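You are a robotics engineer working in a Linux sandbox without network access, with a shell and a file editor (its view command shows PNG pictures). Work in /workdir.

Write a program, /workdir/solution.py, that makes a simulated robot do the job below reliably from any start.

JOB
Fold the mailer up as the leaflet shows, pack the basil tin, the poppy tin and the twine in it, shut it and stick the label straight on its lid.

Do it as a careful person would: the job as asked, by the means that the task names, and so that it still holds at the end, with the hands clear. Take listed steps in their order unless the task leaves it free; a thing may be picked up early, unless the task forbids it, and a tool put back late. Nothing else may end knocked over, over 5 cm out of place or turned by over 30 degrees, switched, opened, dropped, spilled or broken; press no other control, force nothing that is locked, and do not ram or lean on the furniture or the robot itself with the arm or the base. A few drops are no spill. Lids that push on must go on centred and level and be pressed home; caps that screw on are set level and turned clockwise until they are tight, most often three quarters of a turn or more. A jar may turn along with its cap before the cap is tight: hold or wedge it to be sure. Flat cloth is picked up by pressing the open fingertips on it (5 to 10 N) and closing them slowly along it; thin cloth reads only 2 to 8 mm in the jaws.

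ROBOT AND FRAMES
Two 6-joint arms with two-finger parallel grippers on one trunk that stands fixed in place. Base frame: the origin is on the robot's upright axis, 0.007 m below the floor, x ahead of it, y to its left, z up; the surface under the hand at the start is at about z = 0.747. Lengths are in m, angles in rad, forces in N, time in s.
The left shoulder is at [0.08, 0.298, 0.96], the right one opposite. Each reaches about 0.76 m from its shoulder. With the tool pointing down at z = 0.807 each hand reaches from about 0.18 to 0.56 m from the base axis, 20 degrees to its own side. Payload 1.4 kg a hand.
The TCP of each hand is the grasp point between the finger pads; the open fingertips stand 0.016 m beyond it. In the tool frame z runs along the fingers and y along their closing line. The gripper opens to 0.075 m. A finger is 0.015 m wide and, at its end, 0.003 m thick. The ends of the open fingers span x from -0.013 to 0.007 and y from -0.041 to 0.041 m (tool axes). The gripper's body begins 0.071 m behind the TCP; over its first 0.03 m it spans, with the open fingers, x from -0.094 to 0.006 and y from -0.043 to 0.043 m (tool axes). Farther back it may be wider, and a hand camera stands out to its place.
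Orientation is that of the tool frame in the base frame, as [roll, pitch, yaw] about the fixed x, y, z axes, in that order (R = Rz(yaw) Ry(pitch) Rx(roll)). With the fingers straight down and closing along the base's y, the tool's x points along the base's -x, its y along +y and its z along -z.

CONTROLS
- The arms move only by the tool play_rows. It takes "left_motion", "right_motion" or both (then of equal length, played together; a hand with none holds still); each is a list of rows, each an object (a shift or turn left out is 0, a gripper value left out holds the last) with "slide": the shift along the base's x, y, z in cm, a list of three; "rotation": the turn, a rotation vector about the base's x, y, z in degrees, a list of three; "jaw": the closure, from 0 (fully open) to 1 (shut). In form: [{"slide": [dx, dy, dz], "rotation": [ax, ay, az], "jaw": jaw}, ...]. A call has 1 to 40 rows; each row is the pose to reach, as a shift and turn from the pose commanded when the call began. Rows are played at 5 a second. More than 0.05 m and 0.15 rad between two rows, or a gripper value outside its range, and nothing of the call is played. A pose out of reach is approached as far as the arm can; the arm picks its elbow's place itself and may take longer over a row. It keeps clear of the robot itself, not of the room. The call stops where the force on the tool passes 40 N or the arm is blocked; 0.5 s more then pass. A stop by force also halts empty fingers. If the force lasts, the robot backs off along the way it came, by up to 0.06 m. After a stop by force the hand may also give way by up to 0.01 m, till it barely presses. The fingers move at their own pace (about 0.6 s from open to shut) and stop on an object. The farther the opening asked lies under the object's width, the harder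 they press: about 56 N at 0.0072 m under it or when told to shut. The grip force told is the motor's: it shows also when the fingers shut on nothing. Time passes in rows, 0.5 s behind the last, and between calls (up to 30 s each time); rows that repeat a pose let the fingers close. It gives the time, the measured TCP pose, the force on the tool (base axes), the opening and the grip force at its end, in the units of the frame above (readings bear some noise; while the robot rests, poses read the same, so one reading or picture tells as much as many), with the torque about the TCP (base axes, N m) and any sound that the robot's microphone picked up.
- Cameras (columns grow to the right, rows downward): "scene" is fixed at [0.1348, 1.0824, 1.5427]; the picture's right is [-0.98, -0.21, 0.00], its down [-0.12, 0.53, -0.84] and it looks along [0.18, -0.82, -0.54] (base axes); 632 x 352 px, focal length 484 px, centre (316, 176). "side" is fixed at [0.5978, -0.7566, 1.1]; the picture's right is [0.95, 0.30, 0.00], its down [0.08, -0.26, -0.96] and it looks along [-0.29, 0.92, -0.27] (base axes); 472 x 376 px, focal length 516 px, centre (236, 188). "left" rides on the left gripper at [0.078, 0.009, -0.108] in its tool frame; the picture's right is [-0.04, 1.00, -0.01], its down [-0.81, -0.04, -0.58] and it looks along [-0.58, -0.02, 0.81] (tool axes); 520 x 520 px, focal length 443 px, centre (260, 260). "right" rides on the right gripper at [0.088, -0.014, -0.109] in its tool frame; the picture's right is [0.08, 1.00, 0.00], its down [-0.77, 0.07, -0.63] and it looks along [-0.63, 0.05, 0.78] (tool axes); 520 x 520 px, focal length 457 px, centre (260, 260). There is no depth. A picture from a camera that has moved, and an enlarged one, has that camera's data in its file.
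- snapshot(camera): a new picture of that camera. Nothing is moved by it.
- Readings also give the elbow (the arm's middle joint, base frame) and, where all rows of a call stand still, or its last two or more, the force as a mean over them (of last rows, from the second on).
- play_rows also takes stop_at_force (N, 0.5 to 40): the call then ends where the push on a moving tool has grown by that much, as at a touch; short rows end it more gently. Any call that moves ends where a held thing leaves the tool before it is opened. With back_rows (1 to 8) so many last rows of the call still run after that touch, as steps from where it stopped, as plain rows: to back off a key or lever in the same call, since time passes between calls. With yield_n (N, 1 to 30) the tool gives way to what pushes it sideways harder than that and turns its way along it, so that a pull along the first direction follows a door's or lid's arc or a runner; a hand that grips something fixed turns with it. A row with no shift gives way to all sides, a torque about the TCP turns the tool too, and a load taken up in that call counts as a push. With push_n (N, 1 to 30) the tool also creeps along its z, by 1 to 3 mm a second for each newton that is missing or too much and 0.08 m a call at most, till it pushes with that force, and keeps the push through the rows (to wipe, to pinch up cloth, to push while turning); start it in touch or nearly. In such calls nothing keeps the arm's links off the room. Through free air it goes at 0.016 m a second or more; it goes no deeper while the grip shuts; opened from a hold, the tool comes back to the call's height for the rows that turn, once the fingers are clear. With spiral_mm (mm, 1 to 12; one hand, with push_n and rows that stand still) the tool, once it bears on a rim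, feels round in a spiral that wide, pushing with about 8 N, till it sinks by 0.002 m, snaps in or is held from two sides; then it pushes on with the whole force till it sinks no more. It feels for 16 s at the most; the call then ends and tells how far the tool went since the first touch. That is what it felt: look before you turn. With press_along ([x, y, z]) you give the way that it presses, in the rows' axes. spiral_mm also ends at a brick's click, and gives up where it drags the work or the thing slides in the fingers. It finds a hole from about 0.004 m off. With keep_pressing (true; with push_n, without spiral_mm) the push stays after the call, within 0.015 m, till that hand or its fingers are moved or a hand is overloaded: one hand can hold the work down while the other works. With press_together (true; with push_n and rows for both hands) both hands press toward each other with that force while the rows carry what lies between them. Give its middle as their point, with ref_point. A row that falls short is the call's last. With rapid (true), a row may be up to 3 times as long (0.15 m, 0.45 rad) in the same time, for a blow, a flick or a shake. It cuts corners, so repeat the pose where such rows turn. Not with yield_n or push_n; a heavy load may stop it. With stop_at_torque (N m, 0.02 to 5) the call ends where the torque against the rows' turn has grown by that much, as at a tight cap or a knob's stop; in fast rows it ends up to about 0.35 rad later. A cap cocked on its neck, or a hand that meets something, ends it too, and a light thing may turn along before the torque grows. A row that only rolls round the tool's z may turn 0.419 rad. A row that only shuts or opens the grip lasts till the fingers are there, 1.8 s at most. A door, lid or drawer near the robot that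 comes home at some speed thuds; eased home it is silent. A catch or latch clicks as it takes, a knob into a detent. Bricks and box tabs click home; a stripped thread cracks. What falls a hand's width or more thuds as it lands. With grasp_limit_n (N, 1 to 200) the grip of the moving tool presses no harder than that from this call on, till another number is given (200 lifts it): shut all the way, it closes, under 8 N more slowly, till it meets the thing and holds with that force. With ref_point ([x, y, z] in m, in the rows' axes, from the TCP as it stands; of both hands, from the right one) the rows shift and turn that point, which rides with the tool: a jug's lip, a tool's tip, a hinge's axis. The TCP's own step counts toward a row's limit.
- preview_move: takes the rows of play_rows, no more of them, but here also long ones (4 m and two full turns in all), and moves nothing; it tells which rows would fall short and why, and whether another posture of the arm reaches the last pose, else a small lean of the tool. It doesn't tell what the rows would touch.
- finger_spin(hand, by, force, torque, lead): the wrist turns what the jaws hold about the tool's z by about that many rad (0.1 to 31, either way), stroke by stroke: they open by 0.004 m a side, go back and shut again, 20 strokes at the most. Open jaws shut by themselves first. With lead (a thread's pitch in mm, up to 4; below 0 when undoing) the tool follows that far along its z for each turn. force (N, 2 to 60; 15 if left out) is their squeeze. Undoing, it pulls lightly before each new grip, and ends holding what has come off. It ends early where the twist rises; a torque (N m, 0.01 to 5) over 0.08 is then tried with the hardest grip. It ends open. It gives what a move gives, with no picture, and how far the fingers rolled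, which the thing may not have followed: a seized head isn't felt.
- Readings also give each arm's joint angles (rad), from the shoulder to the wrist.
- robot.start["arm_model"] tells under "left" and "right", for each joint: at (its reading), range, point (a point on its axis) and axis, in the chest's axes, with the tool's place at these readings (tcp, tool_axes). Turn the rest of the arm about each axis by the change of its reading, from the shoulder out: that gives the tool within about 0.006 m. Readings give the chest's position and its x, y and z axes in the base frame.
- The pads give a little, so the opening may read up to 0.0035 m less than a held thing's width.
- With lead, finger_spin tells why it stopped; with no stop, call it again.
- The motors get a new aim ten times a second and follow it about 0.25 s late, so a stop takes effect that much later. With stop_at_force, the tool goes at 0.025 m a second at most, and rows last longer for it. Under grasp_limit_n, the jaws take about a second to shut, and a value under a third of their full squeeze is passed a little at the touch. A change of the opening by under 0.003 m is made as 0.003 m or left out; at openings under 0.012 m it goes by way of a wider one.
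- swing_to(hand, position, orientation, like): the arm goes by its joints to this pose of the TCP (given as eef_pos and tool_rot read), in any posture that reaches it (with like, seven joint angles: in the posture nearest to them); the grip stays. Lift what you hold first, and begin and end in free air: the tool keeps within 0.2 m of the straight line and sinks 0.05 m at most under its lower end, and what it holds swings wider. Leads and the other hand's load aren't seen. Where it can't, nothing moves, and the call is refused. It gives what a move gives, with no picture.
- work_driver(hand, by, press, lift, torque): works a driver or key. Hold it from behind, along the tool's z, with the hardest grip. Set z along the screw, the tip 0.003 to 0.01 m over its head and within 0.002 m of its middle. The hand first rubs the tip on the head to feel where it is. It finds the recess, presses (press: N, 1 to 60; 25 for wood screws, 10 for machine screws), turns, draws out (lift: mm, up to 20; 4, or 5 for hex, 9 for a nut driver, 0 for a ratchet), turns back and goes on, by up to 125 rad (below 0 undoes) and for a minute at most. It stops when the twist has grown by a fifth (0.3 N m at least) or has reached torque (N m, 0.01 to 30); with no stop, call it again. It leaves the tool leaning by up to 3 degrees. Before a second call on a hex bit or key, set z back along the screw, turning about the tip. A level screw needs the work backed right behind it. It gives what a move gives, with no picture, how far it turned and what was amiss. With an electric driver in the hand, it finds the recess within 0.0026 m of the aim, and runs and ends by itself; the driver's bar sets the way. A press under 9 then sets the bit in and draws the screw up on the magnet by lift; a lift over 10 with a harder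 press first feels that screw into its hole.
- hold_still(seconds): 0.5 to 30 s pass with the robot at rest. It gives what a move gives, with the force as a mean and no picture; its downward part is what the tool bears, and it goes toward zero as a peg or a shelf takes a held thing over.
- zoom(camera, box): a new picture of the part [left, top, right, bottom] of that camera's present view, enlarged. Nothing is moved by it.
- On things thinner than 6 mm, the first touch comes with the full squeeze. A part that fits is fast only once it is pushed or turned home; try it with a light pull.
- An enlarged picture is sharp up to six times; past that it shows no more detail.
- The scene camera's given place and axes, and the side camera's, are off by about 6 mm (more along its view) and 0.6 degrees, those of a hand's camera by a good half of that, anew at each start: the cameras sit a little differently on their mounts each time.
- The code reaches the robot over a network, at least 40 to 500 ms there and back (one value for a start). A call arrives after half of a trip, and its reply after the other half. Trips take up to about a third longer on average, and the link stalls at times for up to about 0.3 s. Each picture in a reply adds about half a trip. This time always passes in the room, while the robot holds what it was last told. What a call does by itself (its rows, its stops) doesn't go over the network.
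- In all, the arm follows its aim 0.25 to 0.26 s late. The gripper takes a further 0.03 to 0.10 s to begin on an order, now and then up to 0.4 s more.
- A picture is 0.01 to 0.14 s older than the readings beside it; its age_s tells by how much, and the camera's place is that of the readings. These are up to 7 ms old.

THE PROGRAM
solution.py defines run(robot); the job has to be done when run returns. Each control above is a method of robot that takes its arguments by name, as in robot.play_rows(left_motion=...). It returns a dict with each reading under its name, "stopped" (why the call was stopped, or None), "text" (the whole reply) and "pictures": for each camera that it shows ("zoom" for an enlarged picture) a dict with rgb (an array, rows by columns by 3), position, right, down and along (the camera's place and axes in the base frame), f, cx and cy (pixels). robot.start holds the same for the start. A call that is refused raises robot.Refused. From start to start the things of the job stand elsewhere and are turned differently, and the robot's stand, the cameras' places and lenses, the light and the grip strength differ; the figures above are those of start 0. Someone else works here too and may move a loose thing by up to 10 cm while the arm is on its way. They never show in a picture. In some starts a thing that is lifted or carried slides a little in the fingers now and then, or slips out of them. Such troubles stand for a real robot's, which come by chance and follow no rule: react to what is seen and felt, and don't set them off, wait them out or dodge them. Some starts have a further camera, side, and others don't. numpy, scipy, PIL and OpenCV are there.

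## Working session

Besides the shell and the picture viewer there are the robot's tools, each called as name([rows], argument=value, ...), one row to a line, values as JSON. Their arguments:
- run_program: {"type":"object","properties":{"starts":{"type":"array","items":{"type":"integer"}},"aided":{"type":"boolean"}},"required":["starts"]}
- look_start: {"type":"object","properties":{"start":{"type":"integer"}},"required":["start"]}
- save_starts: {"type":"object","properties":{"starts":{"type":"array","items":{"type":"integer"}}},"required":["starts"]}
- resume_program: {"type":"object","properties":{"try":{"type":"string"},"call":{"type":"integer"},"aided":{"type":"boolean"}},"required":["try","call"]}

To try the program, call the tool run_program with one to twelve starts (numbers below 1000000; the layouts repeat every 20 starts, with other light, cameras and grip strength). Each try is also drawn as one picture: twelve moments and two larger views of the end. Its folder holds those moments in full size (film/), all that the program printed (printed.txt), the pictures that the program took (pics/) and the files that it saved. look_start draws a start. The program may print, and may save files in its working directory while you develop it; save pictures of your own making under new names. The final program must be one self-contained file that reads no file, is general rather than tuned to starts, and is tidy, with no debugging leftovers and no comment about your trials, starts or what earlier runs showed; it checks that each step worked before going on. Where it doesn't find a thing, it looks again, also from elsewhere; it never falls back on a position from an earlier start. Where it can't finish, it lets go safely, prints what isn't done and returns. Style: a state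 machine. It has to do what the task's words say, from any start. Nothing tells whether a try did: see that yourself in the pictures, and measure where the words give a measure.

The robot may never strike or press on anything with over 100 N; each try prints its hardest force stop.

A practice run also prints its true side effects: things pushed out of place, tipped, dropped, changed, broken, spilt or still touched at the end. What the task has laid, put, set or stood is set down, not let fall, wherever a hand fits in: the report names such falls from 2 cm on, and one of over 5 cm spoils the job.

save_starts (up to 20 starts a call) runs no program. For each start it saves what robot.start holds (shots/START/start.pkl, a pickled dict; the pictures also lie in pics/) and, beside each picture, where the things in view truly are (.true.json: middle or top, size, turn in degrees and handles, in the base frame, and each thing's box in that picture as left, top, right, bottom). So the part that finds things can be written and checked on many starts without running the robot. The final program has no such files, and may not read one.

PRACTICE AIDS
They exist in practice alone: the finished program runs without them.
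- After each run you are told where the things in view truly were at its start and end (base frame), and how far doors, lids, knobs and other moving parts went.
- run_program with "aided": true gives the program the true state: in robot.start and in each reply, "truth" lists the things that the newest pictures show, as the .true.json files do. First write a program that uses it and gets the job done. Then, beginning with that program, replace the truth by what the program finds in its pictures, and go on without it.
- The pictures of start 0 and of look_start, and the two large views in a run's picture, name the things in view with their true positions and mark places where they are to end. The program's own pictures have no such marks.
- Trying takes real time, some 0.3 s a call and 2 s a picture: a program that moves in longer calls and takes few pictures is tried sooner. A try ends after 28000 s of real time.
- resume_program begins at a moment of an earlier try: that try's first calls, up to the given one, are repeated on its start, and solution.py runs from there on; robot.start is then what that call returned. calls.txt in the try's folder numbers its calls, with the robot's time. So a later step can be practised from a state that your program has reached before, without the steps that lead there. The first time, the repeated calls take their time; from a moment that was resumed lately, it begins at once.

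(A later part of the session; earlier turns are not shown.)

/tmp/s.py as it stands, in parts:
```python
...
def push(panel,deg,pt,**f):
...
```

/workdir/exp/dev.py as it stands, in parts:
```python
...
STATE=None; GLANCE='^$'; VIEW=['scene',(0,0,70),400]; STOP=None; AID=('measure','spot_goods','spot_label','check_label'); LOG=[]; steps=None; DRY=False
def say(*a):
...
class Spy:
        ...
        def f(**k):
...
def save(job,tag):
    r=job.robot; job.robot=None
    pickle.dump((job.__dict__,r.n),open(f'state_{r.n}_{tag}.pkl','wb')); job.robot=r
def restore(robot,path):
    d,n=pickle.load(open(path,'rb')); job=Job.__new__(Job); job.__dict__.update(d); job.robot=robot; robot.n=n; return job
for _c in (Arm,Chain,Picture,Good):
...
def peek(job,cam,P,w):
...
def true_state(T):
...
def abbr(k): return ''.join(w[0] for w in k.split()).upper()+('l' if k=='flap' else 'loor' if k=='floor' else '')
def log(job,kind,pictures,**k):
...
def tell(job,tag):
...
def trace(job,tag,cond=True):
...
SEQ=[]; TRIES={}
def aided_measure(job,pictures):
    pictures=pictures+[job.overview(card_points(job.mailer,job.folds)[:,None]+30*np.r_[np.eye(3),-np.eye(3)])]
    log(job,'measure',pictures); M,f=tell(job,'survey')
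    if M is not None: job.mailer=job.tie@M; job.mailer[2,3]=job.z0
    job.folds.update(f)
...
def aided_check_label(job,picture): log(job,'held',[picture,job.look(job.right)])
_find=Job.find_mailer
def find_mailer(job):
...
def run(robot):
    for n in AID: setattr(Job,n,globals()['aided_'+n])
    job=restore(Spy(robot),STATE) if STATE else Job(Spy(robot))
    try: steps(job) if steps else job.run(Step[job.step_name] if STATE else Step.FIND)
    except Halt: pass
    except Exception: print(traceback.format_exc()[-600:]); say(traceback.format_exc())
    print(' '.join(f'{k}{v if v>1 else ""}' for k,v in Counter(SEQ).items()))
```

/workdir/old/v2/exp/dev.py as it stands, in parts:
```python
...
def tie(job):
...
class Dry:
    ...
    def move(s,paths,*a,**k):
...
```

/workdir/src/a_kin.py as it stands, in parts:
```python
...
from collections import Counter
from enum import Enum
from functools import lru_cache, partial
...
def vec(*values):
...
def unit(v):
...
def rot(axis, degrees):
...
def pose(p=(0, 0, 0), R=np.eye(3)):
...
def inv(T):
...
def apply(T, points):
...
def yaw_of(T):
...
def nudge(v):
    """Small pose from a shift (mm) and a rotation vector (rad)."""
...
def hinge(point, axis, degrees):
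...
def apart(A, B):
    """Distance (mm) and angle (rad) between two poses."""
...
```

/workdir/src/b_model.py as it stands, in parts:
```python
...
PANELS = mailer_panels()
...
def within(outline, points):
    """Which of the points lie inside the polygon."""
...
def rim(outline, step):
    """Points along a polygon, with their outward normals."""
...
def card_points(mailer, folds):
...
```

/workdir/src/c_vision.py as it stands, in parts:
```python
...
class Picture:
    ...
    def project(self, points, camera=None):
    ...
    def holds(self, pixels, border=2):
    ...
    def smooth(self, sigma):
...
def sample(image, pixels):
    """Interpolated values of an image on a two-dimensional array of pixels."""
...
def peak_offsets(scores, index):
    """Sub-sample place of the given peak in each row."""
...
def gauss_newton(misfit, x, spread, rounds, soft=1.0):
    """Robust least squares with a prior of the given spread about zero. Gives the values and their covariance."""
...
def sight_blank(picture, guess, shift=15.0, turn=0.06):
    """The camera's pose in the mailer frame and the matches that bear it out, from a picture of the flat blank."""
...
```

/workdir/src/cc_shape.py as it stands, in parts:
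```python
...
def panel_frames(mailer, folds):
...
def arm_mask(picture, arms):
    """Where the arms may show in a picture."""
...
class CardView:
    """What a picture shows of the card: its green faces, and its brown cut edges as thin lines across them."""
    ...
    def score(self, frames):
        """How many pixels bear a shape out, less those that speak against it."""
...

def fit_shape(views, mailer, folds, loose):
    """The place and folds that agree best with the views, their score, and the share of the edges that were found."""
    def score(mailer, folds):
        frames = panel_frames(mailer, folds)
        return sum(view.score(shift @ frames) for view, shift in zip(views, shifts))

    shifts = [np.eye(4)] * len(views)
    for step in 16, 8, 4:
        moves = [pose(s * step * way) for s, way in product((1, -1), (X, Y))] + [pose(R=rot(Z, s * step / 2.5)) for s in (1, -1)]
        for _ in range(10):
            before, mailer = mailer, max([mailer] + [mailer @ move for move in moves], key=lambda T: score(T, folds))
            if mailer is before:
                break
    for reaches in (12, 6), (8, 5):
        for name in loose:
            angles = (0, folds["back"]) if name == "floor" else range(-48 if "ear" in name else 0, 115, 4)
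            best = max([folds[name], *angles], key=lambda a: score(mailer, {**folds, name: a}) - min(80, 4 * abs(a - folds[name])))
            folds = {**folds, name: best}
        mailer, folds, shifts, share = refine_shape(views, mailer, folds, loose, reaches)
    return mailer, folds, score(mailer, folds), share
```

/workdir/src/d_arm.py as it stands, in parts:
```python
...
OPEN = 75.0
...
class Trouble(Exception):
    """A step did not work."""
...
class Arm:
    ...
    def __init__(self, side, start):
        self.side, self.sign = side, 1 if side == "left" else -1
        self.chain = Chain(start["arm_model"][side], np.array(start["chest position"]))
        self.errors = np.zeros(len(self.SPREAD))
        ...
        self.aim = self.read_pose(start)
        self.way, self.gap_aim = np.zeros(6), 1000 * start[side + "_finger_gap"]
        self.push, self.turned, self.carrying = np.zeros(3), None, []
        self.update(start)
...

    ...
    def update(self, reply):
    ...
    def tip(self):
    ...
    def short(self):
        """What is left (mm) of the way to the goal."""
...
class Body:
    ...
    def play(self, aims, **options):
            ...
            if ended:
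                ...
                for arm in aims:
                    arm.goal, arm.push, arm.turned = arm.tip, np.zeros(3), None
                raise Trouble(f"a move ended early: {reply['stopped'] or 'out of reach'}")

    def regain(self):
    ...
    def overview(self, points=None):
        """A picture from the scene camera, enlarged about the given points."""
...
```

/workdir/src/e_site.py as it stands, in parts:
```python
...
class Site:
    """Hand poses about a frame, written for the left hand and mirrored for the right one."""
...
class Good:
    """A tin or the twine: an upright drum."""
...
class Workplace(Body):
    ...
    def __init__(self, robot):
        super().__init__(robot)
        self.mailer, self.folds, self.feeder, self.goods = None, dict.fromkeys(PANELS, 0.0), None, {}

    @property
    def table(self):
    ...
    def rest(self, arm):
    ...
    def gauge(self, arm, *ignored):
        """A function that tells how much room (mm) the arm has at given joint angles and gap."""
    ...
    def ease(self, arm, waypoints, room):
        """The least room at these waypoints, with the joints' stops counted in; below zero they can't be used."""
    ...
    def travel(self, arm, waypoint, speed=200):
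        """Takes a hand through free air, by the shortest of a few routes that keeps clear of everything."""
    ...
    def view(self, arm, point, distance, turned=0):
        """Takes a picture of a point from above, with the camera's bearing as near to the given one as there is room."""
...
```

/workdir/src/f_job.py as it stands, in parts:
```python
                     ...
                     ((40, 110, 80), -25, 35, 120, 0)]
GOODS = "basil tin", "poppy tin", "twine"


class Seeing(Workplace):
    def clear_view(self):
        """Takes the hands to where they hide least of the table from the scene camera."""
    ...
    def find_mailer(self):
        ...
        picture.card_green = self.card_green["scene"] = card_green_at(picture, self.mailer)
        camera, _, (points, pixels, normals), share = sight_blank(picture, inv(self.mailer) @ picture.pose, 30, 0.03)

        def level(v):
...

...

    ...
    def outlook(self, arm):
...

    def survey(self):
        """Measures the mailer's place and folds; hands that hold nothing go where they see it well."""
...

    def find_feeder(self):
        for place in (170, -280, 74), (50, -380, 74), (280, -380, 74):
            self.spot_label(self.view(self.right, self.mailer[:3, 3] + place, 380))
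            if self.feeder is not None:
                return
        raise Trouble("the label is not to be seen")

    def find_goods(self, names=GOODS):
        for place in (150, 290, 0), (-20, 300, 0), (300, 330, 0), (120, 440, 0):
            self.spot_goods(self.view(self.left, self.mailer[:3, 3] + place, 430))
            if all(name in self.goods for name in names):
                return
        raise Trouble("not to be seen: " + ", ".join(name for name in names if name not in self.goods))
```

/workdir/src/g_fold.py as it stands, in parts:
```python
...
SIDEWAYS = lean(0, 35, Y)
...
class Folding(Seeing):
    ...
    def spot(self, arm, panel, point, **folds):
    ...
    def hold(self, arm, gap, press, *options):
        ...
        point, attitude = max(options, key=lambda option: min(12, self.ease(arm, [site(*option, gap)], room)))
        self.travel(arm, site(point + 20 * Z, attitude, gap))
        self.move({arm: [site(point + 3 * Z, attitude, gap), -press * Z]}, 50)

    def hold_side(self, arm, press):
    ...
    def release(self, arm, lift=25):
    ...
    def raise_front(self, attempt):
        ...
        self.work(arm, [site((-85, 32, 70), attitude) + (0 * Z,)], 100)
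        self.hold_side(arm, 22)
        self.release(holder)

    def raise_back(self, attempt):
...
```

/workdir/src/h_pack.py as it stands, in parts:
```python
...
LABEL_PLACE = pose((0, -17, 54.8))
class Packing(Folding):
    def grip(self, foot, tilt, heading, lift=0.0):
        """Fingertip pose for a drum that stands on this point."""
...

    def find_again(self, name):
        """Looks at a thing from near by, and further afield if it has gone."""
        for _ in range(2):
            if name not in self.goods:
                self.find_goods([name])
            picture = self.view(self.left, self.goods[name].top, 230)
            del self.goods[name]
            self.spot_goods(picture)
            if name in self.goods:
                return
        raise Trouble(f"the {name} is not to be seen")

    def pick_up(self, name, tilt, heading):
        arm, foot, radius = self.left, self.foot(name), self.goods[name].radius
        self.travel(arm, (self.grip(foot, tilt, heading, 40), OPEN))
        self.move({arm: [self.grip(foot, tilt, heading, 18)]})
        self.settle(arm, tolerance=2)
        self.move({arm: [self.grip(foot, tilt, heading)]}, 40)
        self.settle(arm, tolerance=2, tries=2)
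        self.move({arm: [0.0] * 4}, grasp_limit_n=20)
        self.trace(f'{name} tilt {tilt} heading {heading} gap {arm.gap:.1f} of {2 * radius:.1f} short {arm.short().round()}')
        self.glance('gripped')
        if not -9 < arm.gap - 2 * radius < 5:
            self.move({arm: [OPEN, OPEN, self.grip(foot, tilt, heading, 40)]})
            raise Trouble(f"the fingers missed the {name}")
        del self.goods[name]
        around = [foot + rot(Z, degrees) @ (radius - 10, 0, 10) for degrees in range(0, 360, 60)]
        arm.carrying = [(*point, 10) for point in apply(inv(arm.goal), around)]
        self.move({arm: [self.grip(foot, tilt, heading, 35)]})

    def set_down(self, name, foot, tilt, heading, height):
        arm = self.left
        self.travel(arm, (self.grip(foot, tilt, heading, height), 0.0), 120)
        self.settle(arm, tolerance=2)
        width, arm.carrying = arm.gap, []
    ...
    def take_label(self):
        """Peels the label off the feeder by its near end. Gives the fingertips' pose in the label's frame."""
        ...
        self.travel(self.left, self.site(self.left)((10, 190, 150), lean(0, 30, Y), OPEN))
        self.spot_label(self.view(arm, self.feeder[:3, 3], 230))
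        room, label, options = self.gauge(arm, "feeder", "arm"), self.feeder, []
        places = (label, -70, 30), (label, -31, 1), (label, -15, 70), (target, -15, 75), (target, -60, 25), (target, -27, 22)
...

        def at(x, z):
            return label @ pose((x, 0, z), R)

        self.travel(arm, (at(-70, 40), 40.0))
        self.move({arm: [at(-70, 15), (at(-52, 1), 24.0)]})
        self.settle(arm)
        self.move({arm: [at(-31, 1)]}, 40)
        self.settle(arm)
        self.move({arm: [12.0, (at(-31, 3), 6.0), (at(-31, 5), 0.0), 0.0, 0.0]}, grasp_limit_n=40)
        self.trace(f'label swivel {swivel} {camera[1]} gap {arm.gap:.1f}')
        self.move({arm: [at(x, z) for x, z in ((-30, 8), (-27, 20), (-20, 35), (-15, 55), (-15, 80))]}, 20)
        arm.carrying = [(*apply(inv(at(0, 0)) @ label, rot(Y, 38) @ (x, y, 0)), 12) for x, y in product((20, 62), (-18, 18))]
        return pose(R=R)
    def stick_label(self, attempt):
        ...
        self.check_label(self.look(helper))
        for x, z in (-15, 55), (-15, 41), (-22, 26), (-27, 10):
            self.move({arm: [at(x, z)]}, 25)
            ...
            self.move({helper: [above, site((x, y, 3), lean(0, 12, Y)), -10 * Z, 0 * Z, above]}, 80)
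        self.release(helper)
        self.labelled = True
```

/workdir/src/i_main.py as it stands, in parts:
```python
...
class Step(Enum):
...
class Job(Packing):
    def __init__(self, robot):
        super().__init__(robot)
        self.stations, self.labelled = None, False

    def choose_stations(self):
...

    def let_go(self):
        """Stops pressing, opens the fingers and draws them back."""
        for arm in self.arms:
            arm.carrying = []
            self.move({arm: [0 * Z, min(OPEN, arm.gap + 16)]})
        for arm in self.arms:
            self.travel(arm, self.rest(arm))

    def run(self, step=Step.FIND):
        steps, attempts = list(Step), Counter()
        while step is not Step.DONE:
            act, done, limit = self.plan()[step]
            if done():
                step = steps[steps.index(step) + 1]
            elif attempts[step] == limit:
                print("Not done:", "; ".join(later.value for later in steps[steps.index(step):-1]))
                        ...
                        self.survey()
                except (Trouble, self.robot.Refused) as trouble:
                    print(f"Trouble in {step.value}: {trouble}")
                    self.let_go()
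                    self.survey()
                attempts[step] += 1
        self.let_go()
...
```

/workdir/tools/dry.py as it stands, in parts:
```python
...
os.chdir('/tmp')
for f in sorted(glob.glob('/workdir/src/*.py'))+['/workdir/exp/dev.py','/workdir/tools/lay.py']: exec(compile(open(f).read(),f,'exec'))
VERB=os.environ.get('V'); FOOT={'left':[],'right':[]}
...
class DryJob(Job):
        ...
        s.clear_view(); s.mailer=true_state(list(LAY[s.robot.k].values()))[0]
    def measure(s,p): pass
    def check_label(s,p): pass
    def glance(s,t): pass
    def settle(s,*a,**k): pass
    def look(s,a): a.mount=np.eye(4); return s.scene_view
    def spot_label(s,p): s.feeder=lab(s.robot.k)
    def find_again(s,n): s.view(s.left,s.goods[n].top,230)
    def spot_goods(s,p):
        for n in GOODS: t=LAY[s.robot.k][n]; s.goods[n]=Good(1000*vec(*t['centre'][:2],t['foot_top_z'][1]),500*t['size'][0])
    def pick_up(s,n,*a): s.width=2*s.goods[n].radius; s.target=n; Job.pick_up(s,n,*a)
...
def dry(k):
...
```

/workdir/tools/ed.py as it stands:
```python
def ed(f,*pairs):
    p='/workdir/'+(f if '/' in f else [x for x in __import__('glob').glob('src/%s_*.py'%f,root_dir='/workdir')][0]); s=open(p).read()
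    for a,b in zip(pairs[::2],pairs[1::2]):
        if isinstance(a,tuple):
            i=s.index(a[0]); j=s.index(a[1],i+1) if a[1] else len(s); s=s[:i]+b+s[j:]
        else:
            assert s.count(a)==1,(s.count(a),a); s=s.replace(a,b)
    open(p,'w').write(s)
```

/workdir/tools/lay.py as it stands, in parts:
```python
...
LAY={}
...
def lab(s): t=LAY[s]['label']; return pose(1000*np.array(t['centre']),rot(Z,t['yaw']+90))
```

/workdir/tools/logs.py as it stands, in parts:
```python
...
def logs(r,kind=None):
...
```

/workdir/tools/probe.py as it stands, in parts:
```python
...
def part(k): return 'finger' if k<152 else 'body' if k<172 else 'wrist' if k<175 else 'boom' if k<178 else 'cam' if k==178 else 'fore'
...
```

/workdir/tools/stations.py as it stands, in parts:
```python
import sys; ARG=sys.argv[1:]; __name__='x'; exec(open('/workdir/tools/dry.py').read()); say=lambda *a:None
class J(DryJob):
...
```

```bash
cd /workdir && cat > src/cd_things.py <<'E'
# ------------------------------------------- the goods and the label in view

LABEL_OUTLINE = [(-42.5, -30), (42.5, -30), (42.5, 30), (-42.5, 30)]
FEEDER_OUTLINE = [(-14, -56), (96, -56), (96, 56), (-14, 56)]


class TopView:
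    """A picture redrawn as a level over the table looks from straight above."""

    def __init__(self, picture, arms, height, cell):
        self.points = np.dstack(np.meshgrid(np.arange(120, 820, cell), np.arange(-680, 720, cell), height, indexing="ij"))
        pixels = picture.project(self.points)
        self.free = picture.holds(pixels) & (sample(arm_mask(picture, arms), pixels) == 0)
        self.shades = np.log(sample(picture.smooth(0.7), pixels) + 8)


def offsets(reach, cell=1.0):
    """The places of a square kernel's cells about its middle."""
    return np.dstack(np.meshgrid(*[np.arange(-reach, reach + 0.1, cell)] * 2, 0.0, indexing="ij"))


def weigh(image, kernel):
    return cv2.filter2D(image.astype(np.float32), -1, kernel.astype(np.float32), borderType=cv2.BORDER_CONSTANT)


def peaks(scores, least):
    """The cells that score best in their neighbourhoods, the best first."""
    cells = np.argwhere((scores > least) & (scores == cv2.dilate(scores, np.ones((25, 25), np.uint8))))
    return sorted(map(tuple, cells), key=lambda cell: -scores[cell])[:30]


def circles(image, cell, radii):
    """An image's values along circles about a cell."""
    angles = np.radians(np.arange(0, 360, 7.5))
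    return sample(image.astype(np.float32), cell[::-1] + np.multiply.outer(radii, np.c_[np.cos(angles), np.sin(angles)]))


def find_tins(view):
    """Middles of the tins' tops: pale discs with green leaves, in a purple rim for basil and an orange one for poppy."""
    slope = np.dstack(np.gradient(cv2.GaussianBlur(view.shades[..., 1], (0, 0), 0.8)))
    slope *= view.free[..., None] / (np.linalg.norm(slope, axis=2, keepdims=True) + 0.02)
    around, radii, scores, found = offsets(27), np.arange(17, 24.1, 0.7), [], {}
    for radius in radii:
        ring = np.exp(-(np.linalg.norm(around, axis=2) - radius) ** 2)
        scores.append(sum(weigh(slope[..., k], -ring * around[..., k] / radius / ring.sum()) for k in (0, 1)))
    for cell in peaks(np.max(scores, 0), 0.42):
        radius = radii[np.argmax([score[cell] for score in scores])]
        inside, seen = circles(view.shades, cell, np.arange(3, 16)), circles(view.free, cell, [radius])[0] > 0.5
        pale, edge = np.median(circles(view.shades, cell, [radius - 2.5, radius + 1.3])[:, seen], axis=1)
        leaves = np.mean((inside - pale) @ (-1, 1, 0) > 0.22)
        if 0.06 < leaves < 0.45 and (edge - pale) @ (1, -1, 0) > 0.08:
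            found.setdefault("basil tin" if (edge - pale) @ (-1, 0, 1) > -0.2 else "poppy tin", (view.points[cell], radius + 2.7))
        DBG.append(('tin', np.max(scores, 0)[cell], radius, leaves, (edge - pale) @ (1, -1, 0), (edge - pale) @ (-1, 0, 1), view.points[cell]))
    return found


def find_twine(view):
    """Middle of the twine's top: a plain brownish disc with a small dark hole."""
    distances = np.linalg.norm(offsets(13), axis=2)
    window, shade = (distances < 13) / np.sum(distances < 13), view.shades[..., 0] - 4.5
    hole = np.clip((distances - 3.6) / 1.2, -1, 1)
    hole -= np.sum(window * hole)
    spread = np.sqrt(np.abs(weigh(shade ** 2, window) - weigh(shade, window) ** 2) + 0.05 ** 2)
    scores = weigh(shade, window * hole / np.sqrt(np.sum(window * hole ** 2))) / spread
    for cell in peaks(scores * (weigh(view.free, window) > 0.9), 0.6):
        red, green, blue = np.median(circles(view.shades, cell, [8, 11, 14]), axis=(0, 1))
        DBG.append(('tw', scores[cell], red - green, red - blue, view.points[cell]))
        if scores[cell] > 0.78 and red > green and red > blue + 0.2:
            return {"twine": (view.points[cell], 20.0)}
    return {}


def find_label(view):
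    """Rough pose of the white label on its dark feeder, or None."""
    best, shade = (0.7, None), view.shades[..., 0] * view.free
    for yaw in range(-44, 45, 4):
        local = offsets(114, 3) @ rot(Z, yaw)
        label = within(LABEL_OUTLINE, local)
        dark = within(FEEDER_OUTLINE, local) & ~label
        parts = [part / part.sum() for part in (label, dark & (local[..., 1] > 30), dark & (local[..., 1] < -30), dark & (local[..., 0] > 43))]
        shares = np.array([weigh(view.free, part) for part in parts])
        light, *darks = np.array([weigh(shade, part) for part in parts]) / shares.clip(0.1)
        green = weigh(view.shades[..., 1] * view.free - shade, parts[3])
        scores = (light - np.mean(darks, 0) - np.ptp(darks, 0) / 2) * (shares[0] > 0.7) * (shares.min(0) > 0.3) * (green < 0.18)
        cell = np.unravel_index(scores.argmax(), scores.shape)
        if scores[cell] > best[0]:
            best = scores[cell], pose(view.points[cell], rot(Z, yaw))
    DBG.append(('lab', best[0]))
    return best[1]


def fit_label(picture, arms, guess, spread):
    """The label's pose that fits its edges, near a guess and within about this spread of it; or None."""
    points, outward = rim(LABEL_OUTLINE, 3)
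    shade, free, x = np.log(picture.smooth(0.9)[..., 2] + 30), 1 - arm_mask(picture, arms), np.zeros(6)
    scale = picture.f / np.linalg.norm((guess - picture.pose)[:3, 3])
    for reach in np.ceil(scale * vec(12, 8, 4, 2) + 2):
        pixels, along = (picture.project(apply(guess @ nudge(x), points + way)) for way in (0, np.cross(Z, outward)))
        across, steps = unit((along - pixels)[:, ::-1] * (-1, 1)), np.arange(-reach, reach + 1)
        probes = pixels[:, None] + steps[:, None] * across[:, None]
        profile = sample(shade, probes)
        drop = -np.gradient(profile, axis=1) * sample(free, probes)
        lasting = -np.gradient(np.maximum.accumulate(profile[:, ::-1], axis=1)[:, ::-1], axis=1)
        best = np.argmax(np.minimum(drop, 0.2 * drop + lasting), axis=1)
        found = pixels + across * (peak_offsets(drop, best) - reach)[:, None]
        keep = (drop[np.arange(len(best)), best] > 0.025) & picture.holds(found, 4)

        def misfit(v):
            return np.sum((picture.project(apply(guess @ nudge(v), points)) - found) * across, 1)[keep] / (reach / 4)

        x, _ = gauss_newton(misfit, x, spread, 4, 0.7)
    DBG.append(('fit', np.sum(np.abs(misfit(x)) < 1) / len(points), x))
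    return guess @ nudge(x) if np.sum(np.abs(misfit(x)) < 1) > 0.5 * len(points) else None


E
cat tools/load.py; cat > tools/gtest.py <<'E'
exec(open('/workdir/tools/logs.py').read())
import glob
DBG=[]
pos=[];neg=[]
for r in sorted(glob.glob('/workdir/runs/'+sys.argv[1])):
    r=r.split('/')[-1]
    if not os.path.exists(f'/workdir/runs/{r}/log.pkl'): continue
    for e in logs(r):
        p=e['pictures'][0]; tb=e['mailer'][2,3]-1.5; DBG.clear(); t0=time.time()
        if e['kind']=='goods':
            v=TopView(p,e['arms'],tb+19,1.); F={**find_tins(v),**find_twine(v)}
            T={t['name']:(apply(e['tie'],1000*vec(*t['centre'][:2],t['foot_top_z'][1])),500*t['size'][0]) for t in e['truth'] if t['name'] in GOODS}
            print(r[:3]+r[9:],e['n'],'%.1fs'%(time.time()-t0),*[n[0]+(':FALSE' if n not in T else ':-' if n not in F else '%s%+.1f'%((F[n][0]-T[n][0])[:2].round().astype(int),F[n][1]-T[n][1])) for n in GOODS if n in F or n in T])
            for d in DBG:
                n=[n for n in T if np.linalg.norm(T[n][0]-d[-1])<25 and (n=='twine')==(d[0]=='tw')]
                (pos if n else neg).append((n[0] if n else d[0],*d[1:-1]))
        if e['kind']=='label':
            g=find_label(TopView(p,e['arms'],tb+75,3.)); L=None if g is None else fit_label(p,e['arms'],g,vec(10,10,2,.002,.002,.1))
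            T=[e['tie']@pose(1000*np.array(t['centre']),rot(Z,t['yaw']+90)) for t in e['truth'] if t['name']=='label']
            print(r[:3]+r[9:],e['n'],'%.1fs'%(time.time()-t0),'label',*['%.2f'%d[1] for d in DBG],*([(inv(T[0])@L)[:3,3],'%.1f'%yaw_of(inv(T[0])@L)] if L is not None else ['-']))
np.set_printoptions(precision=2)
for L in pos,neg:
    for n in {d[0] for d in L}:
        A=np.array([d[1:] for d in L if d[0]==n]); print(n,len(A),A.min(0),np.median(A,0),A.max(0))
E
python3 tools/gtest.py '07[12]*'
```

```text
import glob,sys,pickle,json,os
sys.path.insert(0,'/workdir/tools')
for f in sorted(glob.glob('/workdir/src/*.py')): exec(compile(open(f).read(),f,'exec'))
from plot import plot,grid
from mont import mont
np.set_printoptions(precision=2,suppress=True,linewidth=200)
def rd(r,h): return pose(np.array(r[h+'_eef_pos'])*1000,Rotation.from_euler('xyz',r[h+'_tool_rot']).as_matrix())
TN={'front wall':'front','back wall':'back','lid':'lid'}
for s in('left','right'): TN.update({s+' front ear':s+' front ear',s+' back ear':s+' back ear',s+' outer wall':s+' outer',s+' wall top':s+' top',s+' inner wall':s+' inner',s+' lid wing':s+' wing'})
def true_flat(truth):
    C={'mailer':(0,0),'mailer front wall':(-81.3,0),'mailer back wall':(81.7,0),'mailer lid':(161.5,0)}
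    for n,s in(('left',1),('right',-1)):
        for k,v in{'front ear':(-80.2,123.5),'back ear':(80.1,123.5),'inner wall':(0,192.2),'outer wall':(0,131),'wall top':(0,161.9),'lid wing':(162.2,112.1)}.items(): C[f'mailer {n} {k}']=(v[0],s*v[1])
    A=np.array([C[t['name']] for t in truth if t['name'] in C]); B=1000*np.array([t['centre'] for t in truth if t['name'] in C])
    a=(A-A.mean(0))@[1,1j]; b=(B-B.mean(0))[:,:2]@[1,1j]; R=rotvec(np.angle((b*a.conj()).sum())*Z)
    return pose(B.mean(0)-R@np.r_[A.mean(0),0],R)
def loadpic(f):
    p=json.load(open(f[:-4]+'.json')); p['rgb']=cv2.imread(f)[:,:,::-1].copy(); return Picture(p)
07111 10 1.1s label 1.13 0.75 [-0.6 -3.3  6.3] -0.7
07111 29 1.0s b[-5 10]-1.1 p[-4  9]-0.4 t:-
07111 44 1.0s b[-5  2]+0.3 p[0 3]-0.4 t:-
0715 10 1.1s label 0.97 1.00 [ 2.2 -3.1  7.2] 0.7
0715 27 1.0s b[2 6]-0.7 p[0 7]-0.0 t[5 7]-1.5
0715 42 1.0s b[-2  4]-1.4 p[-4  7]-1.4 t[-1  3]-1.5
0715 65 1.0s b:- p[0 1]-0.7 t:-
07211 11 1.1s label 1.12 0.75 [ 0.3 -5.   7.1] -0.7
07211 30 1.0s b[-15  14]-1.1 p[-13  12]-1.1 t:-
07211 45 1.0s b:- p[-2  1]-0.4 t:-
07211 346 0.9s b[2 3]-1.1 p:- t:-
07211 369 1.0s b[ 3 -1]+0.3 p:- t:-
07211 377 0.9s b:- p[-3  6]-0.4 t:-
07211 396 1.0s b[ 3 -3]+1.0 p[3 0]+0.3 t:-
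07211 404 1.0s b:- p:- t[-8  7]-0.5
07211 405 0.9s b:- p:- t[-8  7]-0.5
07211 428 1.0s b:- p:- t[-3  8]-0.5
07211 446 1.0s b[ 3 -3]+0.3 p[ 2 -2]+1.7 t[ 2 -2]-0.5
07211 537 1.0s label 1.17 1.00 [ -8.7 -11.6   7.4] -0.6
07219 10 1.0s label 0.70 -
07219 29 1.0s b[-6 12]-1.0 p[-2  9]-1.0 t[-2 10]-1.5
07219 42 1.0s b[-6  5]-1.0 p[-4  4]-1.0 t[-4  4]-1.5
07219 60 0.9s b[-5  5]-1.0 p:- t[-3  4]-1.5
07219 78 1.0s b[0 4]-1.0 p:- t:-
0722 11 1.1s label 1.12 1.00 [-0.3 -5.8  4.1] -0.5
0722 24 1.0s b[ 6 20]-0.9 p[ 0 24]-0.2 t[-3 22]-0.5
0722 39 1.0s b:- p[-1  7]-0.2 t[-1  7]-0.5
0722 58 1.0s b:- p:- t[-2  5]-0.5
0722 77 1.0s b[2 5]-0.2 p:- t:-
0724 11 1.0s label 1.07 0.71 [-3.4 -6.2  4.4] 0.1
0724 26 1.0s b[-3  7]-0.4 p[-2  7]+0.3 t[-3  8]+0.0
0724 41 1.0s b[-1  4]-0.4 p[-4  3]-1.1 t:-
0724 385 1.0s b[-4  2]-0.4 p[-8  1]-1.8 t:-
0724 405 1.0s b[1 2]+1.0 p:- t:-
0724 413 1.0s b:- p[-7 11]-0.4 t:-
0724 432 1.1s b[-1  2]-1.1 p[2 4]+1.7 t:-
0724 440 1.0s b:- p:- t[-7  5]+0.0
0724 458 1.1s b[3 0]+1.0 p[4 3]+1.7 t[2 2]+0.0
0724 552 1.1s label 1.06 1.00 [ 2.6 -9.3  3.2] -0.1
basil tin 22 [ 0.44 18.4   0.03  0.11 -0.06] [ 0.9  21.2   0.19  0.24  0.26] [ 0.94 23.3   0.27  0.37  0.36]
poppy tin 21 [ 0.45 18.4   0.    0.04 -1.36] [ 0.89 21.9   0.22  0.47 -1.06] [ 0.93 24.    0.31  0.51 -0.08]
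twine 15 [0.86 0.18 0.48] [0.95 0.2  0.68] [0.97 0.39 0.8 ]
tw 3 [0.6  0.04 0.34] [0.61 0.08 0.4 ] [0.62 0.08 0.4 ]
tin 44 [ 0.43 17.    0.   -0.29 -0.23] [ 0.48 19.8   0.    0.01 -0.  ] [ 0.92 24.    0.09  0.2   0.24]
```

```bash
cd /workdir && cat > /tmp/e.py <<'E'
exec(open('tools/ed.py').read())
ed('src/cc_shape.py',('def fit_shape(','    for reaches in (12, 6), (8, 5):'),'''def fit_shape(views, mailer, guesses, loose):
    """The place and folds that agree best with the views, and the share of the edges that were found."""
    def score(mailer, folds):
        frames = panel_frames(mailer, folds)
        return sum(view.score(shift @ frames) for view, shift in zip(views, shifts))

    def placed(mailer, folds):
        for step in 16, 8, 4:
            moves = [pose(s * step * way) for s, way in product((1, -1), (X, Y))] + [pose(R=rot(Z, s * step / 2.5)) for s in (1, -1)]
            for _ in range(15):
                before, mailer = mailer, max([mailer] + [mailer @ move for move in moves], key=lambda T: score(T, folds))
                if mailer is before:
                    break
        return mailer, folds

    shifts = [np.eye(4)] * len(views)
    mailer, folds = max((placed(mailer, guess) for guess in guesses), key=lambda shape: score(*shape))
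''','''    return mailer, folds, score(mailer, folds), share''','''    return mailer, folds, share''','min(80, 4 * abs','min(200, 5 * abs')
ed('f',('    def survey(self):','    def find_feeder'),'''    def measure(self, pictures, doubting=False):
        """Fits the mailer's place and folds to the pictures; a fold that was worked on may have come out any way."""
        loose = [name for name in PANELS if doubting or self.folds[name] != self.measured[name]]
        guesses = [self.folds] + [self.measured] * bool(loose)
        guesses += [{**self.folds, **sprung} for sprung in SPRUNG_OPEN if set(sprung) <= set(loose)]
        mailer, folds, share = fit_shape([CardView(picture, self.arms) for picture in pictures], self.mailer, guesses, loose)
        self.fitted(pictures, mailer, folds, share)
        if share > 0.4:
            self.mailer, self.measured = mailer, dict(folds)
            self.folds.update(folds)
        return share

    def survey(self):
        """Measures the mailer, if need be more than once; hands that hold nothing go where they see it well."""
        share = 1
        for _ in range(3):
            expected, doubting = self.mailer, share < 0.55
            for arm in sorted(self.arms, key=lambda arm: -self.ease(arm, [self.outlook(arm)], self.gauge(arm))):
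                if not arm.push.any() and not arm.carrying:
                    self.travel(arm, self.outlook(arm))
            pictures = [self.look(arm) for arm in self.arms]
            if doubting:
                pictures.append(self.overview(card_points(self.mailer, self.folds)[:, None] + np.outer((-100, 100), X + Y)))
            share = self.measure(pictures, doubting)
            if share > (0.4 if doubting else 0.55) and apart(expected, self.mailer)[0] < 40:
                return
        raise Trouble("the mailer can't be made out")

    def label_in(self, picture, guess=None):
        """The pose of the label on its feeder, or None."""
        if guess is None:
            guess = find_label(TopView(picture, self.arms, self.table + 75, 3.0))
        label = None if guess is None else fit_label(picture, self.arms, guess, vec(12, 12, 4, 0.02, 0.02, 0.1))
        return None if label is None else pose(label[:3, 3], rot(Z, yaw_of(label)))

    def goods_in(self, picture):
        view = TopView(picture, self.arms, self.table + 20, 1.0)
        return {name: Good(*drum) for name, drum in {**find_tins(view), **find_twine(view)}.items()}

''')
s=open('src/f_job.py').read(); s=s[:s.index('    def find_feeder')]+'''    def find_feeder(self):
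        """Looks for the label where it was last seen, then all over the right of the table."""
        places = [] if self.feeder is None else [(self.feeder[:3, 3], 240)]
        places += [(vec(x, y, self.table + 75), 360) for x, y in ((480, -290), (400, -420), (640, -420), (640, -180), (340, -200))]
        for place, distance in places:
            label = self.label_in(self.view(self.right, place, distance))
            if label is not None:
                self.feeder = label
                return
        raise Trouble("the label is not to be seen")

    def find_goods(self, names=GOODS):
        for x, y in (480, 280), (320, 300), (640, 330), (470, 480), (600, 120), (400, 40), (280, 480), (620, 520), (250, 130):
            self.goods.update(self.goods_in(self.view(self.left, vec(x, y, self.table), 420)))
            if all(name in self.goods for name in names):
                return
        raise Trouble("not to be seen: " + ", ".join(name for name in names if name not in self.goods))


'''
s=s.replace('''GOODS = "basil tin", "poppy tin", "twine"
''','''GOODS = "basil tin", "poppy tin", "twine"
# How the sides and the lid stand where they have not stayed shut.
SPRUNG_OPEN = [{side + " outer": 52, side + " top": 30, side + " inner": 74} for side in ("left", "right")] + [{"lid": 48, "flap": 60}]
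''')
open('src/f_job.py','w').write(s)
ed('f','''        camera, _, (points, pixels, normals), share = sight_blank(picture, inv(self.mailer) @ picture.pose, 30, 0.03)
''','''        sight = sight_blank(picture, inv(self.mailer) @ picture.pose, 30, 0.03)
        if not sight or sight[3] < 0.3:
            self.mailer = None
            raise Trouble("the mailer is not to be seen")
        (points, pixels, normals), share = sight[2:]
''')
ed('e','''        self.mailer, self.folds, self.feeder, self.goods = None, dict.fromkeys(PANELS, 0.0), None, {}
''','''        self.mailer, self.feeder, self.goods = None, None, {}
        self.folds, self.measured = dict.fromkeys(PANELS, 0.0), dict.fromkeys(PANELS, 0.0)
''')
ed('d','self.push, self.turned, self.carrying = np.zeros(3), None, []','self.push, self.turned, self.carrying, self.taken_at = np.zeros(3), None, [], None',
'''                    arm.goal, arm.push, arm.turned = arm.tip, np.zeros(3), None
''','''                    arm.goal, arm.push, arm.turned = arm.tip, np.zeros(3), None
                    arm.carrying = [] if slipped else arm.carrying
''')
ed('g','''        self.travel(arm, site(point + 20 * Z, attitude, gap))
        self.move({arm: [site(point + 3 * Z, attitude, gap), -press * Z]}, 50)
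''','''        self.travel(arm, site(self.spot(arm, "floor", point) + 20 * Z, attitude, gap))
        self.move({arm: [site(point + 3 * Z, attitude, gap), -press * Z]}, 50)
        self.folds["floor"] = self.measured["floor"] = 0
''','''        self.hold_side(arm, 22)
        self.release(holder)
''','''        self.folds.update({"left front ear": -35, "right front ear": -35})
        self.hold_side(arm, 22)
        self.release(holder)
''')
ed('h',('    def find_again','        self.move({arm: [0.0] * 4}, grasp_limit_n=20)'),'''    def find_again(self, name):
        """Looks at a thing from near by, and further afield if it has gone."""
        for turned in 0, 45, -45:
            if name not in self.goods:
                self.find_goods([name])
            picture = self.view(self.left, self.goods[name].top, 230, turned)
            del self.goods[name]
            self.goods.update(self.goods_in(picture))
            if name in self.goods:
                return
        raise Trouble(f"the {name} is not to be seen")

    def reach_for(self, name, tilt, heading):
        """Brings the open fingers over a thing, and gives its foot as it shows from there."""
        arm, foot = self.left, self.foot(name)
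        self.travel(arm, (self.grip(foot, tilt, heading, 40), OPEN))
        seen, across = self.goods_in(self.look(arm)).get(name), rot(Z, heading) @ Y
        if seen and np.hypot(*(seen.top - foot)[:2]) < 22:
            return foot + across * (across @ (seen.top - foot))
        self.find_again(name)
        if np.linalg.norm(self.foot(name) - foot) > 10:
            raise Trouble(f"the {name} has moved")
        self.travel(arm, (self.grip(self.foot(name), tilt, heading, 40), OPEN))
        return self.foot(name)

    def pick_up(self, name, tilt, heading):
        arm, foot, radius = self.left, self.reach_for(name, tilt, heading), self.goods[name].radius
        self.move({arm: [self.grip(foot, tilt, heading, 18)]})
        self.settle(arm, tolerance=2)
        self.move({arm: [self.grip(foot, tilt, heading)]}, 40)
        if arm.short()[2] > -9:
            self.settle(arm, tolerance=2, tries=2)
            self.move({arm: [0.0] * 4}, grasp_limit_n=20)
#X''','''#X        self.move({arm: [0.0] * 4}, grasp_limit_n=20)
''','','''        arm.carrying = [(*point, 10) for point in apply(inv(arm.goal), around)]
''','''        arm.carrying, arm.taken_at = [(*point, 10) for point in apply(inv(arm.goal), around)], arm.goal
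''',
'''        self.spot_label(self.view(arm, self.feeder[:3, 3], 230))
''','''        self.find_feeder()
''','''        def at(x, z):
            return label @ pose((x, 0, z), R)

        self.travel(arm, (at(-70, 40), 40.0))
''','''        def at(x, z):
            return self.feeder @ pose((x, 0, z), R)

        self.travel(arm, (at(-70, 40), OPEN))
        nearer = self.label_in(self.look(arm), label)
        if nearer is None:
            self.find_feeder()
            self.travel(arm, (at(-70, 40), OPEN))
        else:
            self.feeder = nearer
''','[at(-70, 15), (at(-52, 1), 24.0)]','[(at(-70, 15), 40.0), (at(-52, 1), 24.0)]',
('        arm.carrying = [(*apply(inv(at(0, 0))','        for x, z in (-15, 55), (-15, 41)'),'''        hanging = inv(pose(R=R)) @ pose(R=rot(Y, 38)) @ pose(31 * X)
        arm.carrying, arm.taken_at = [(*apply(hanging, (x, y, 0)), 12) for x, y in product((-11, 31), (-18, 18))], at(-31, 8)
        return pose(R=R), hanging

    def held_label(self, hanging):
        """The label as it hangs from the fingers, seen from above together with the lid; or None."""
        for turned in 0, 45, -45:
            expected = self.right.tip @ hanging
            picture = self.view(self.left, apply(expected, 20 * X), 240, turned)
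            fits = (fit_label(picture, self.arms, expected @ hinge(-31 * X, Z, askew), vec(8, 10, 3, 0.04, 0.08, 0.2))
                    for askew in (0, 15, -15))
            label = next((fit for fit in fits if fit is not None), None)
            self.held(picture, label)
            if label is not None:
                self.measure([picture])
                return label

    def stick_label(self, attempt):
        arm, helper = self.right, self.left
        (grip, hanging), aim = self.take_label(), self.mailer @ LABEL_PLACE

        def at(x, z):
            return aim @ pose((x, 0, z)) @ grip

        self.travel(arm, (at(-15, 75), 0.0), 120)
        for _ in range(3):
            self.settle(arm)
            label = self.held_label(hanging)
            if label is None:
                raise Trouble("the label is not in the fingers")
            edge = pose(apply(label, 42.5 * X), rot(Z, np.degrees(np.arctan2(-label[0, 1], label[1, 1]))))
            wanted = self.mailer @ LABEL_PLACE @ pose(42.5 * X)
            edge[2, 3] = wanted[2, 3]
            aim = wanted @ inv(edge) @ pose(-arm.short() * (1, 1, 0)) @ aim
            self.trace('label off %s %.1f' % ((inv(wanted) @ edge)[:2, 3], yaw_of(inv(wanted) @ edge)))
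            self.move({arm: [at(-15, 72)]})
            if np.all(apart(edge, wanted) < vec(6, 0.05)):
                break
        site = Site(self.mailer @ LABEL_PLACE, helper)
        self.travel(helper, site((15, 110, 90), SIDEWAYS, 30))
''','''        self.release(helper)
        self.labelled = True
''','''        self.release(helper)
        self.labelled = True
''')
ed('i',('    def let_go(self):','    def run(self'),'''    def let_go(self):
        """Stops pressing, puts back what is carried, opens the fingers and draws them back."""
        for arm in self.arms:
            with suppress(*self.mishaps):
                if arm.carrying:
                    self.travel(arm, (pose(60 * Z) @ arm.taken_at, 0.0), 120)
                    self.move({arm: [arm.taken_at]}, 40)
            with suppress(*self.mishaps):
                arm.carrying = []
                self.move({arm: [0 * Z, min(OPEN, arm.gap + 16)]})
        for arm in self.arms + self.arms[:1]:
            with suppress(*self.mishaps):
                self.travel(arm, self.rest(arm))

''','''                except (Trouble, self.robot.Refused) as trouble:
                    print(f"Trouble in {step.value}: {trouble}")
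                    self.let_go()
                    self.survey()
''','''                except self.mishaps as trouble:
                    print(f"Trouble in {step.value}: {trouble}")
                    self.let_go()
                    with suppress(*self.mishaps):
                        if self.stations:
                            self.survey()
''','''        self.stations, self.labelled = None, False
''','''        self.stations, self.labelled, self.mishaps = None, False, (Trouble, robot.Refused)
''')
ed('a','from enum import Enum','from contextlib import suppress\nfrom enum import Enum')
ed('exp/dev.py',('def aided_measure','_find=Job.find_mailer'),'''DBG=[]
def fitted(job,pictures,m,ff,share):
    log(job,'measure',pictures,measured=dict(job.measured),fit=(m,ff,share)); M,f=true_state(job.robot.truth)
    d=inv(job.mailer)@m; ch=' '.join(abbr(k)+'=%.0f'%v for k,v in ff.items() if abs(v-job.measured[k])>6)
    s='  fit [%d] %.2f moved %.0f %.0f %.1f %s'%(job.robot.n,share,*d[:2,3],yaw_of(d),ch)
    if M is not None:
        d=inv(job.tie@M)@m; s+=' | err %.1f %.1f %.1f '%(*d[:2,3],yaw_of(d))+' '.join(f'{abbr(k)}={ff[k]:.0f}/{v:.0f}' for k,v in f.items() if abs(ff[k]-v)>(3 if k in('front','back') else 6))
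    say(s)
_gi,_li=Job.goods_in,Job.label_in
def goods_in(job,p):
    log(job,'goods',[p]); F=_gi(job,p)
    T={t['name']:apply(job.tie,1000*vec(*t['centre'])) for t in job.robot.truth if t['name'] in GOODS}
    say('  goods [%d]'%job.robot.n,*[n[0]+str(g.top[:2].astype(int))+('err'+str((g.top-T[n])[:2].round().astype(int)) if n in T else '') for n,g in F.items()]); return F
def true_label(job):
    return next((job.tie@pose(1000*np.array(t['centre']),rot(Z,t['yaw']+90)) for t in job.robot.truth if t['name']=='label'),None)
def held(job,p,L,kind='held',**k):
    log(job,kind,[p],**k); T=true_label(job)
    say(' ',kind,'[%d]'%job.robot.n,None if L is None else '%s %.1f'%(L[:3,3].round(),yaw_of(L))+('' if T is None else ' err %s %.1f'%((L-T)[:3,3],yaw_of(L)-yaw_of(T))),'%.2f'%DBG[-1][1])
def label_in(job,p,guess=None):
    L=_li(job,p,guess); held(job,p,L,'label',guess=guess); return L
Job.fitted,Job.goods_in,Job.label_in,Job.held=fitted,goods_in,label_in,held
_print=print
def print(*a,**k):
    _print(*a,**k)
    if not k and a and str(a[0]).startswith(('Trouble','Not done','The ')): say('!!',*a)
def finale(job):
    job.clear_view(); peek(job,'scene',(0,0,40),320); M,f=tell(job,'end'); L=true_label(job)
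    if M is not None and L is not None: L=inv(job.tie@M)@L; print('label at',L[:3,3],'%.1f'%yaw_of(L))
''','''    for n in AID: setattr(Job,n,globals()['aided_'+n])
''','','''if STATE else Step.FIND)
''','''if STATE else Step.FIND) or finale(job)
''','''    r=job.robot; job.robot=None
    pickle.dump((job.__dict__,r.n),open(f'state_{r.n}_{tag}.pkl','wb')); job.robot=r''','''    r=job.robot
    pickle.dump(({k:v for k,v in job.__dict__.items() if k not in('robot','mishaps')},r.n),open(f'state_{r.n}_{tag}.pkl','wb'))''','job.robot=robot; robot.n=n','job.robot=robot; job.mishaps=Trouble,robot.Refused; robot.n=n')
ed('tools/dry.py','''    def measure(s,p): pass
    def check_label(s,p): pass''','''    def measure(s,p,d=0): return 1
    def held_label(s,h): s.view(s.left,apply(s.right.tip@h,20*X),240); return s.right.tip@h
    def reach_for(s,n,t,h): s.travel(s.left,(s.grip(s.foot(n),t,h,40),OPEN)); return s.foot(n)''',"def spot_label(s,p): s.feeder=lab(s.robot.k)","def label_in(s,p,g=0): return lab(s.robot.k)",
'''    def spot_goods(s,p):
        for n in GOODS: t=LAY[s.robot.k][n]; s.goods[n]=Good(1000*vec(*t['centre'][:2],t['foot_top_z'][1]),500*t['size'][0])''','''    def goods_in(s,p): return {n:Good(1000*vec(*t['centre'][:2],t['foot_top_z'][1]),500*t['size'][0]) for n in GOODS for t in [LAY[s.robot.k][n]]}''')
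E
python3 /tmp/e.py && python3 tools/dry.py 2 19 && cat mk && ./mk "TRIES={'FRONT':3,'LIFT':5,'BACK':2,'LEFT_SIDE':2,'RIGHT_SIDE':2,'LEFT_EARS':3,'RIGHT_EARS':3}"
```

```text
2 341,-10,0 400,5,0 396,115,0 p[525 430] t[420 460] b[490 520] CLEAR3 LIFT2
19 332,-15,0 400,-15,0 396,30,0 p[525 340] b[420 370] t[490 430] CLEAR3 LIFT2
#!/bin/bash
cd /workdir; cat src/*.py exp/dev.py > solution.py; echo "$*" >> solution.py; [ -n "$E" ] && cat exp/$E.py >> solution.py; python3 -m py_compile solution.py; date
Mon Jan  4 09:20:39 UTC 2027
```

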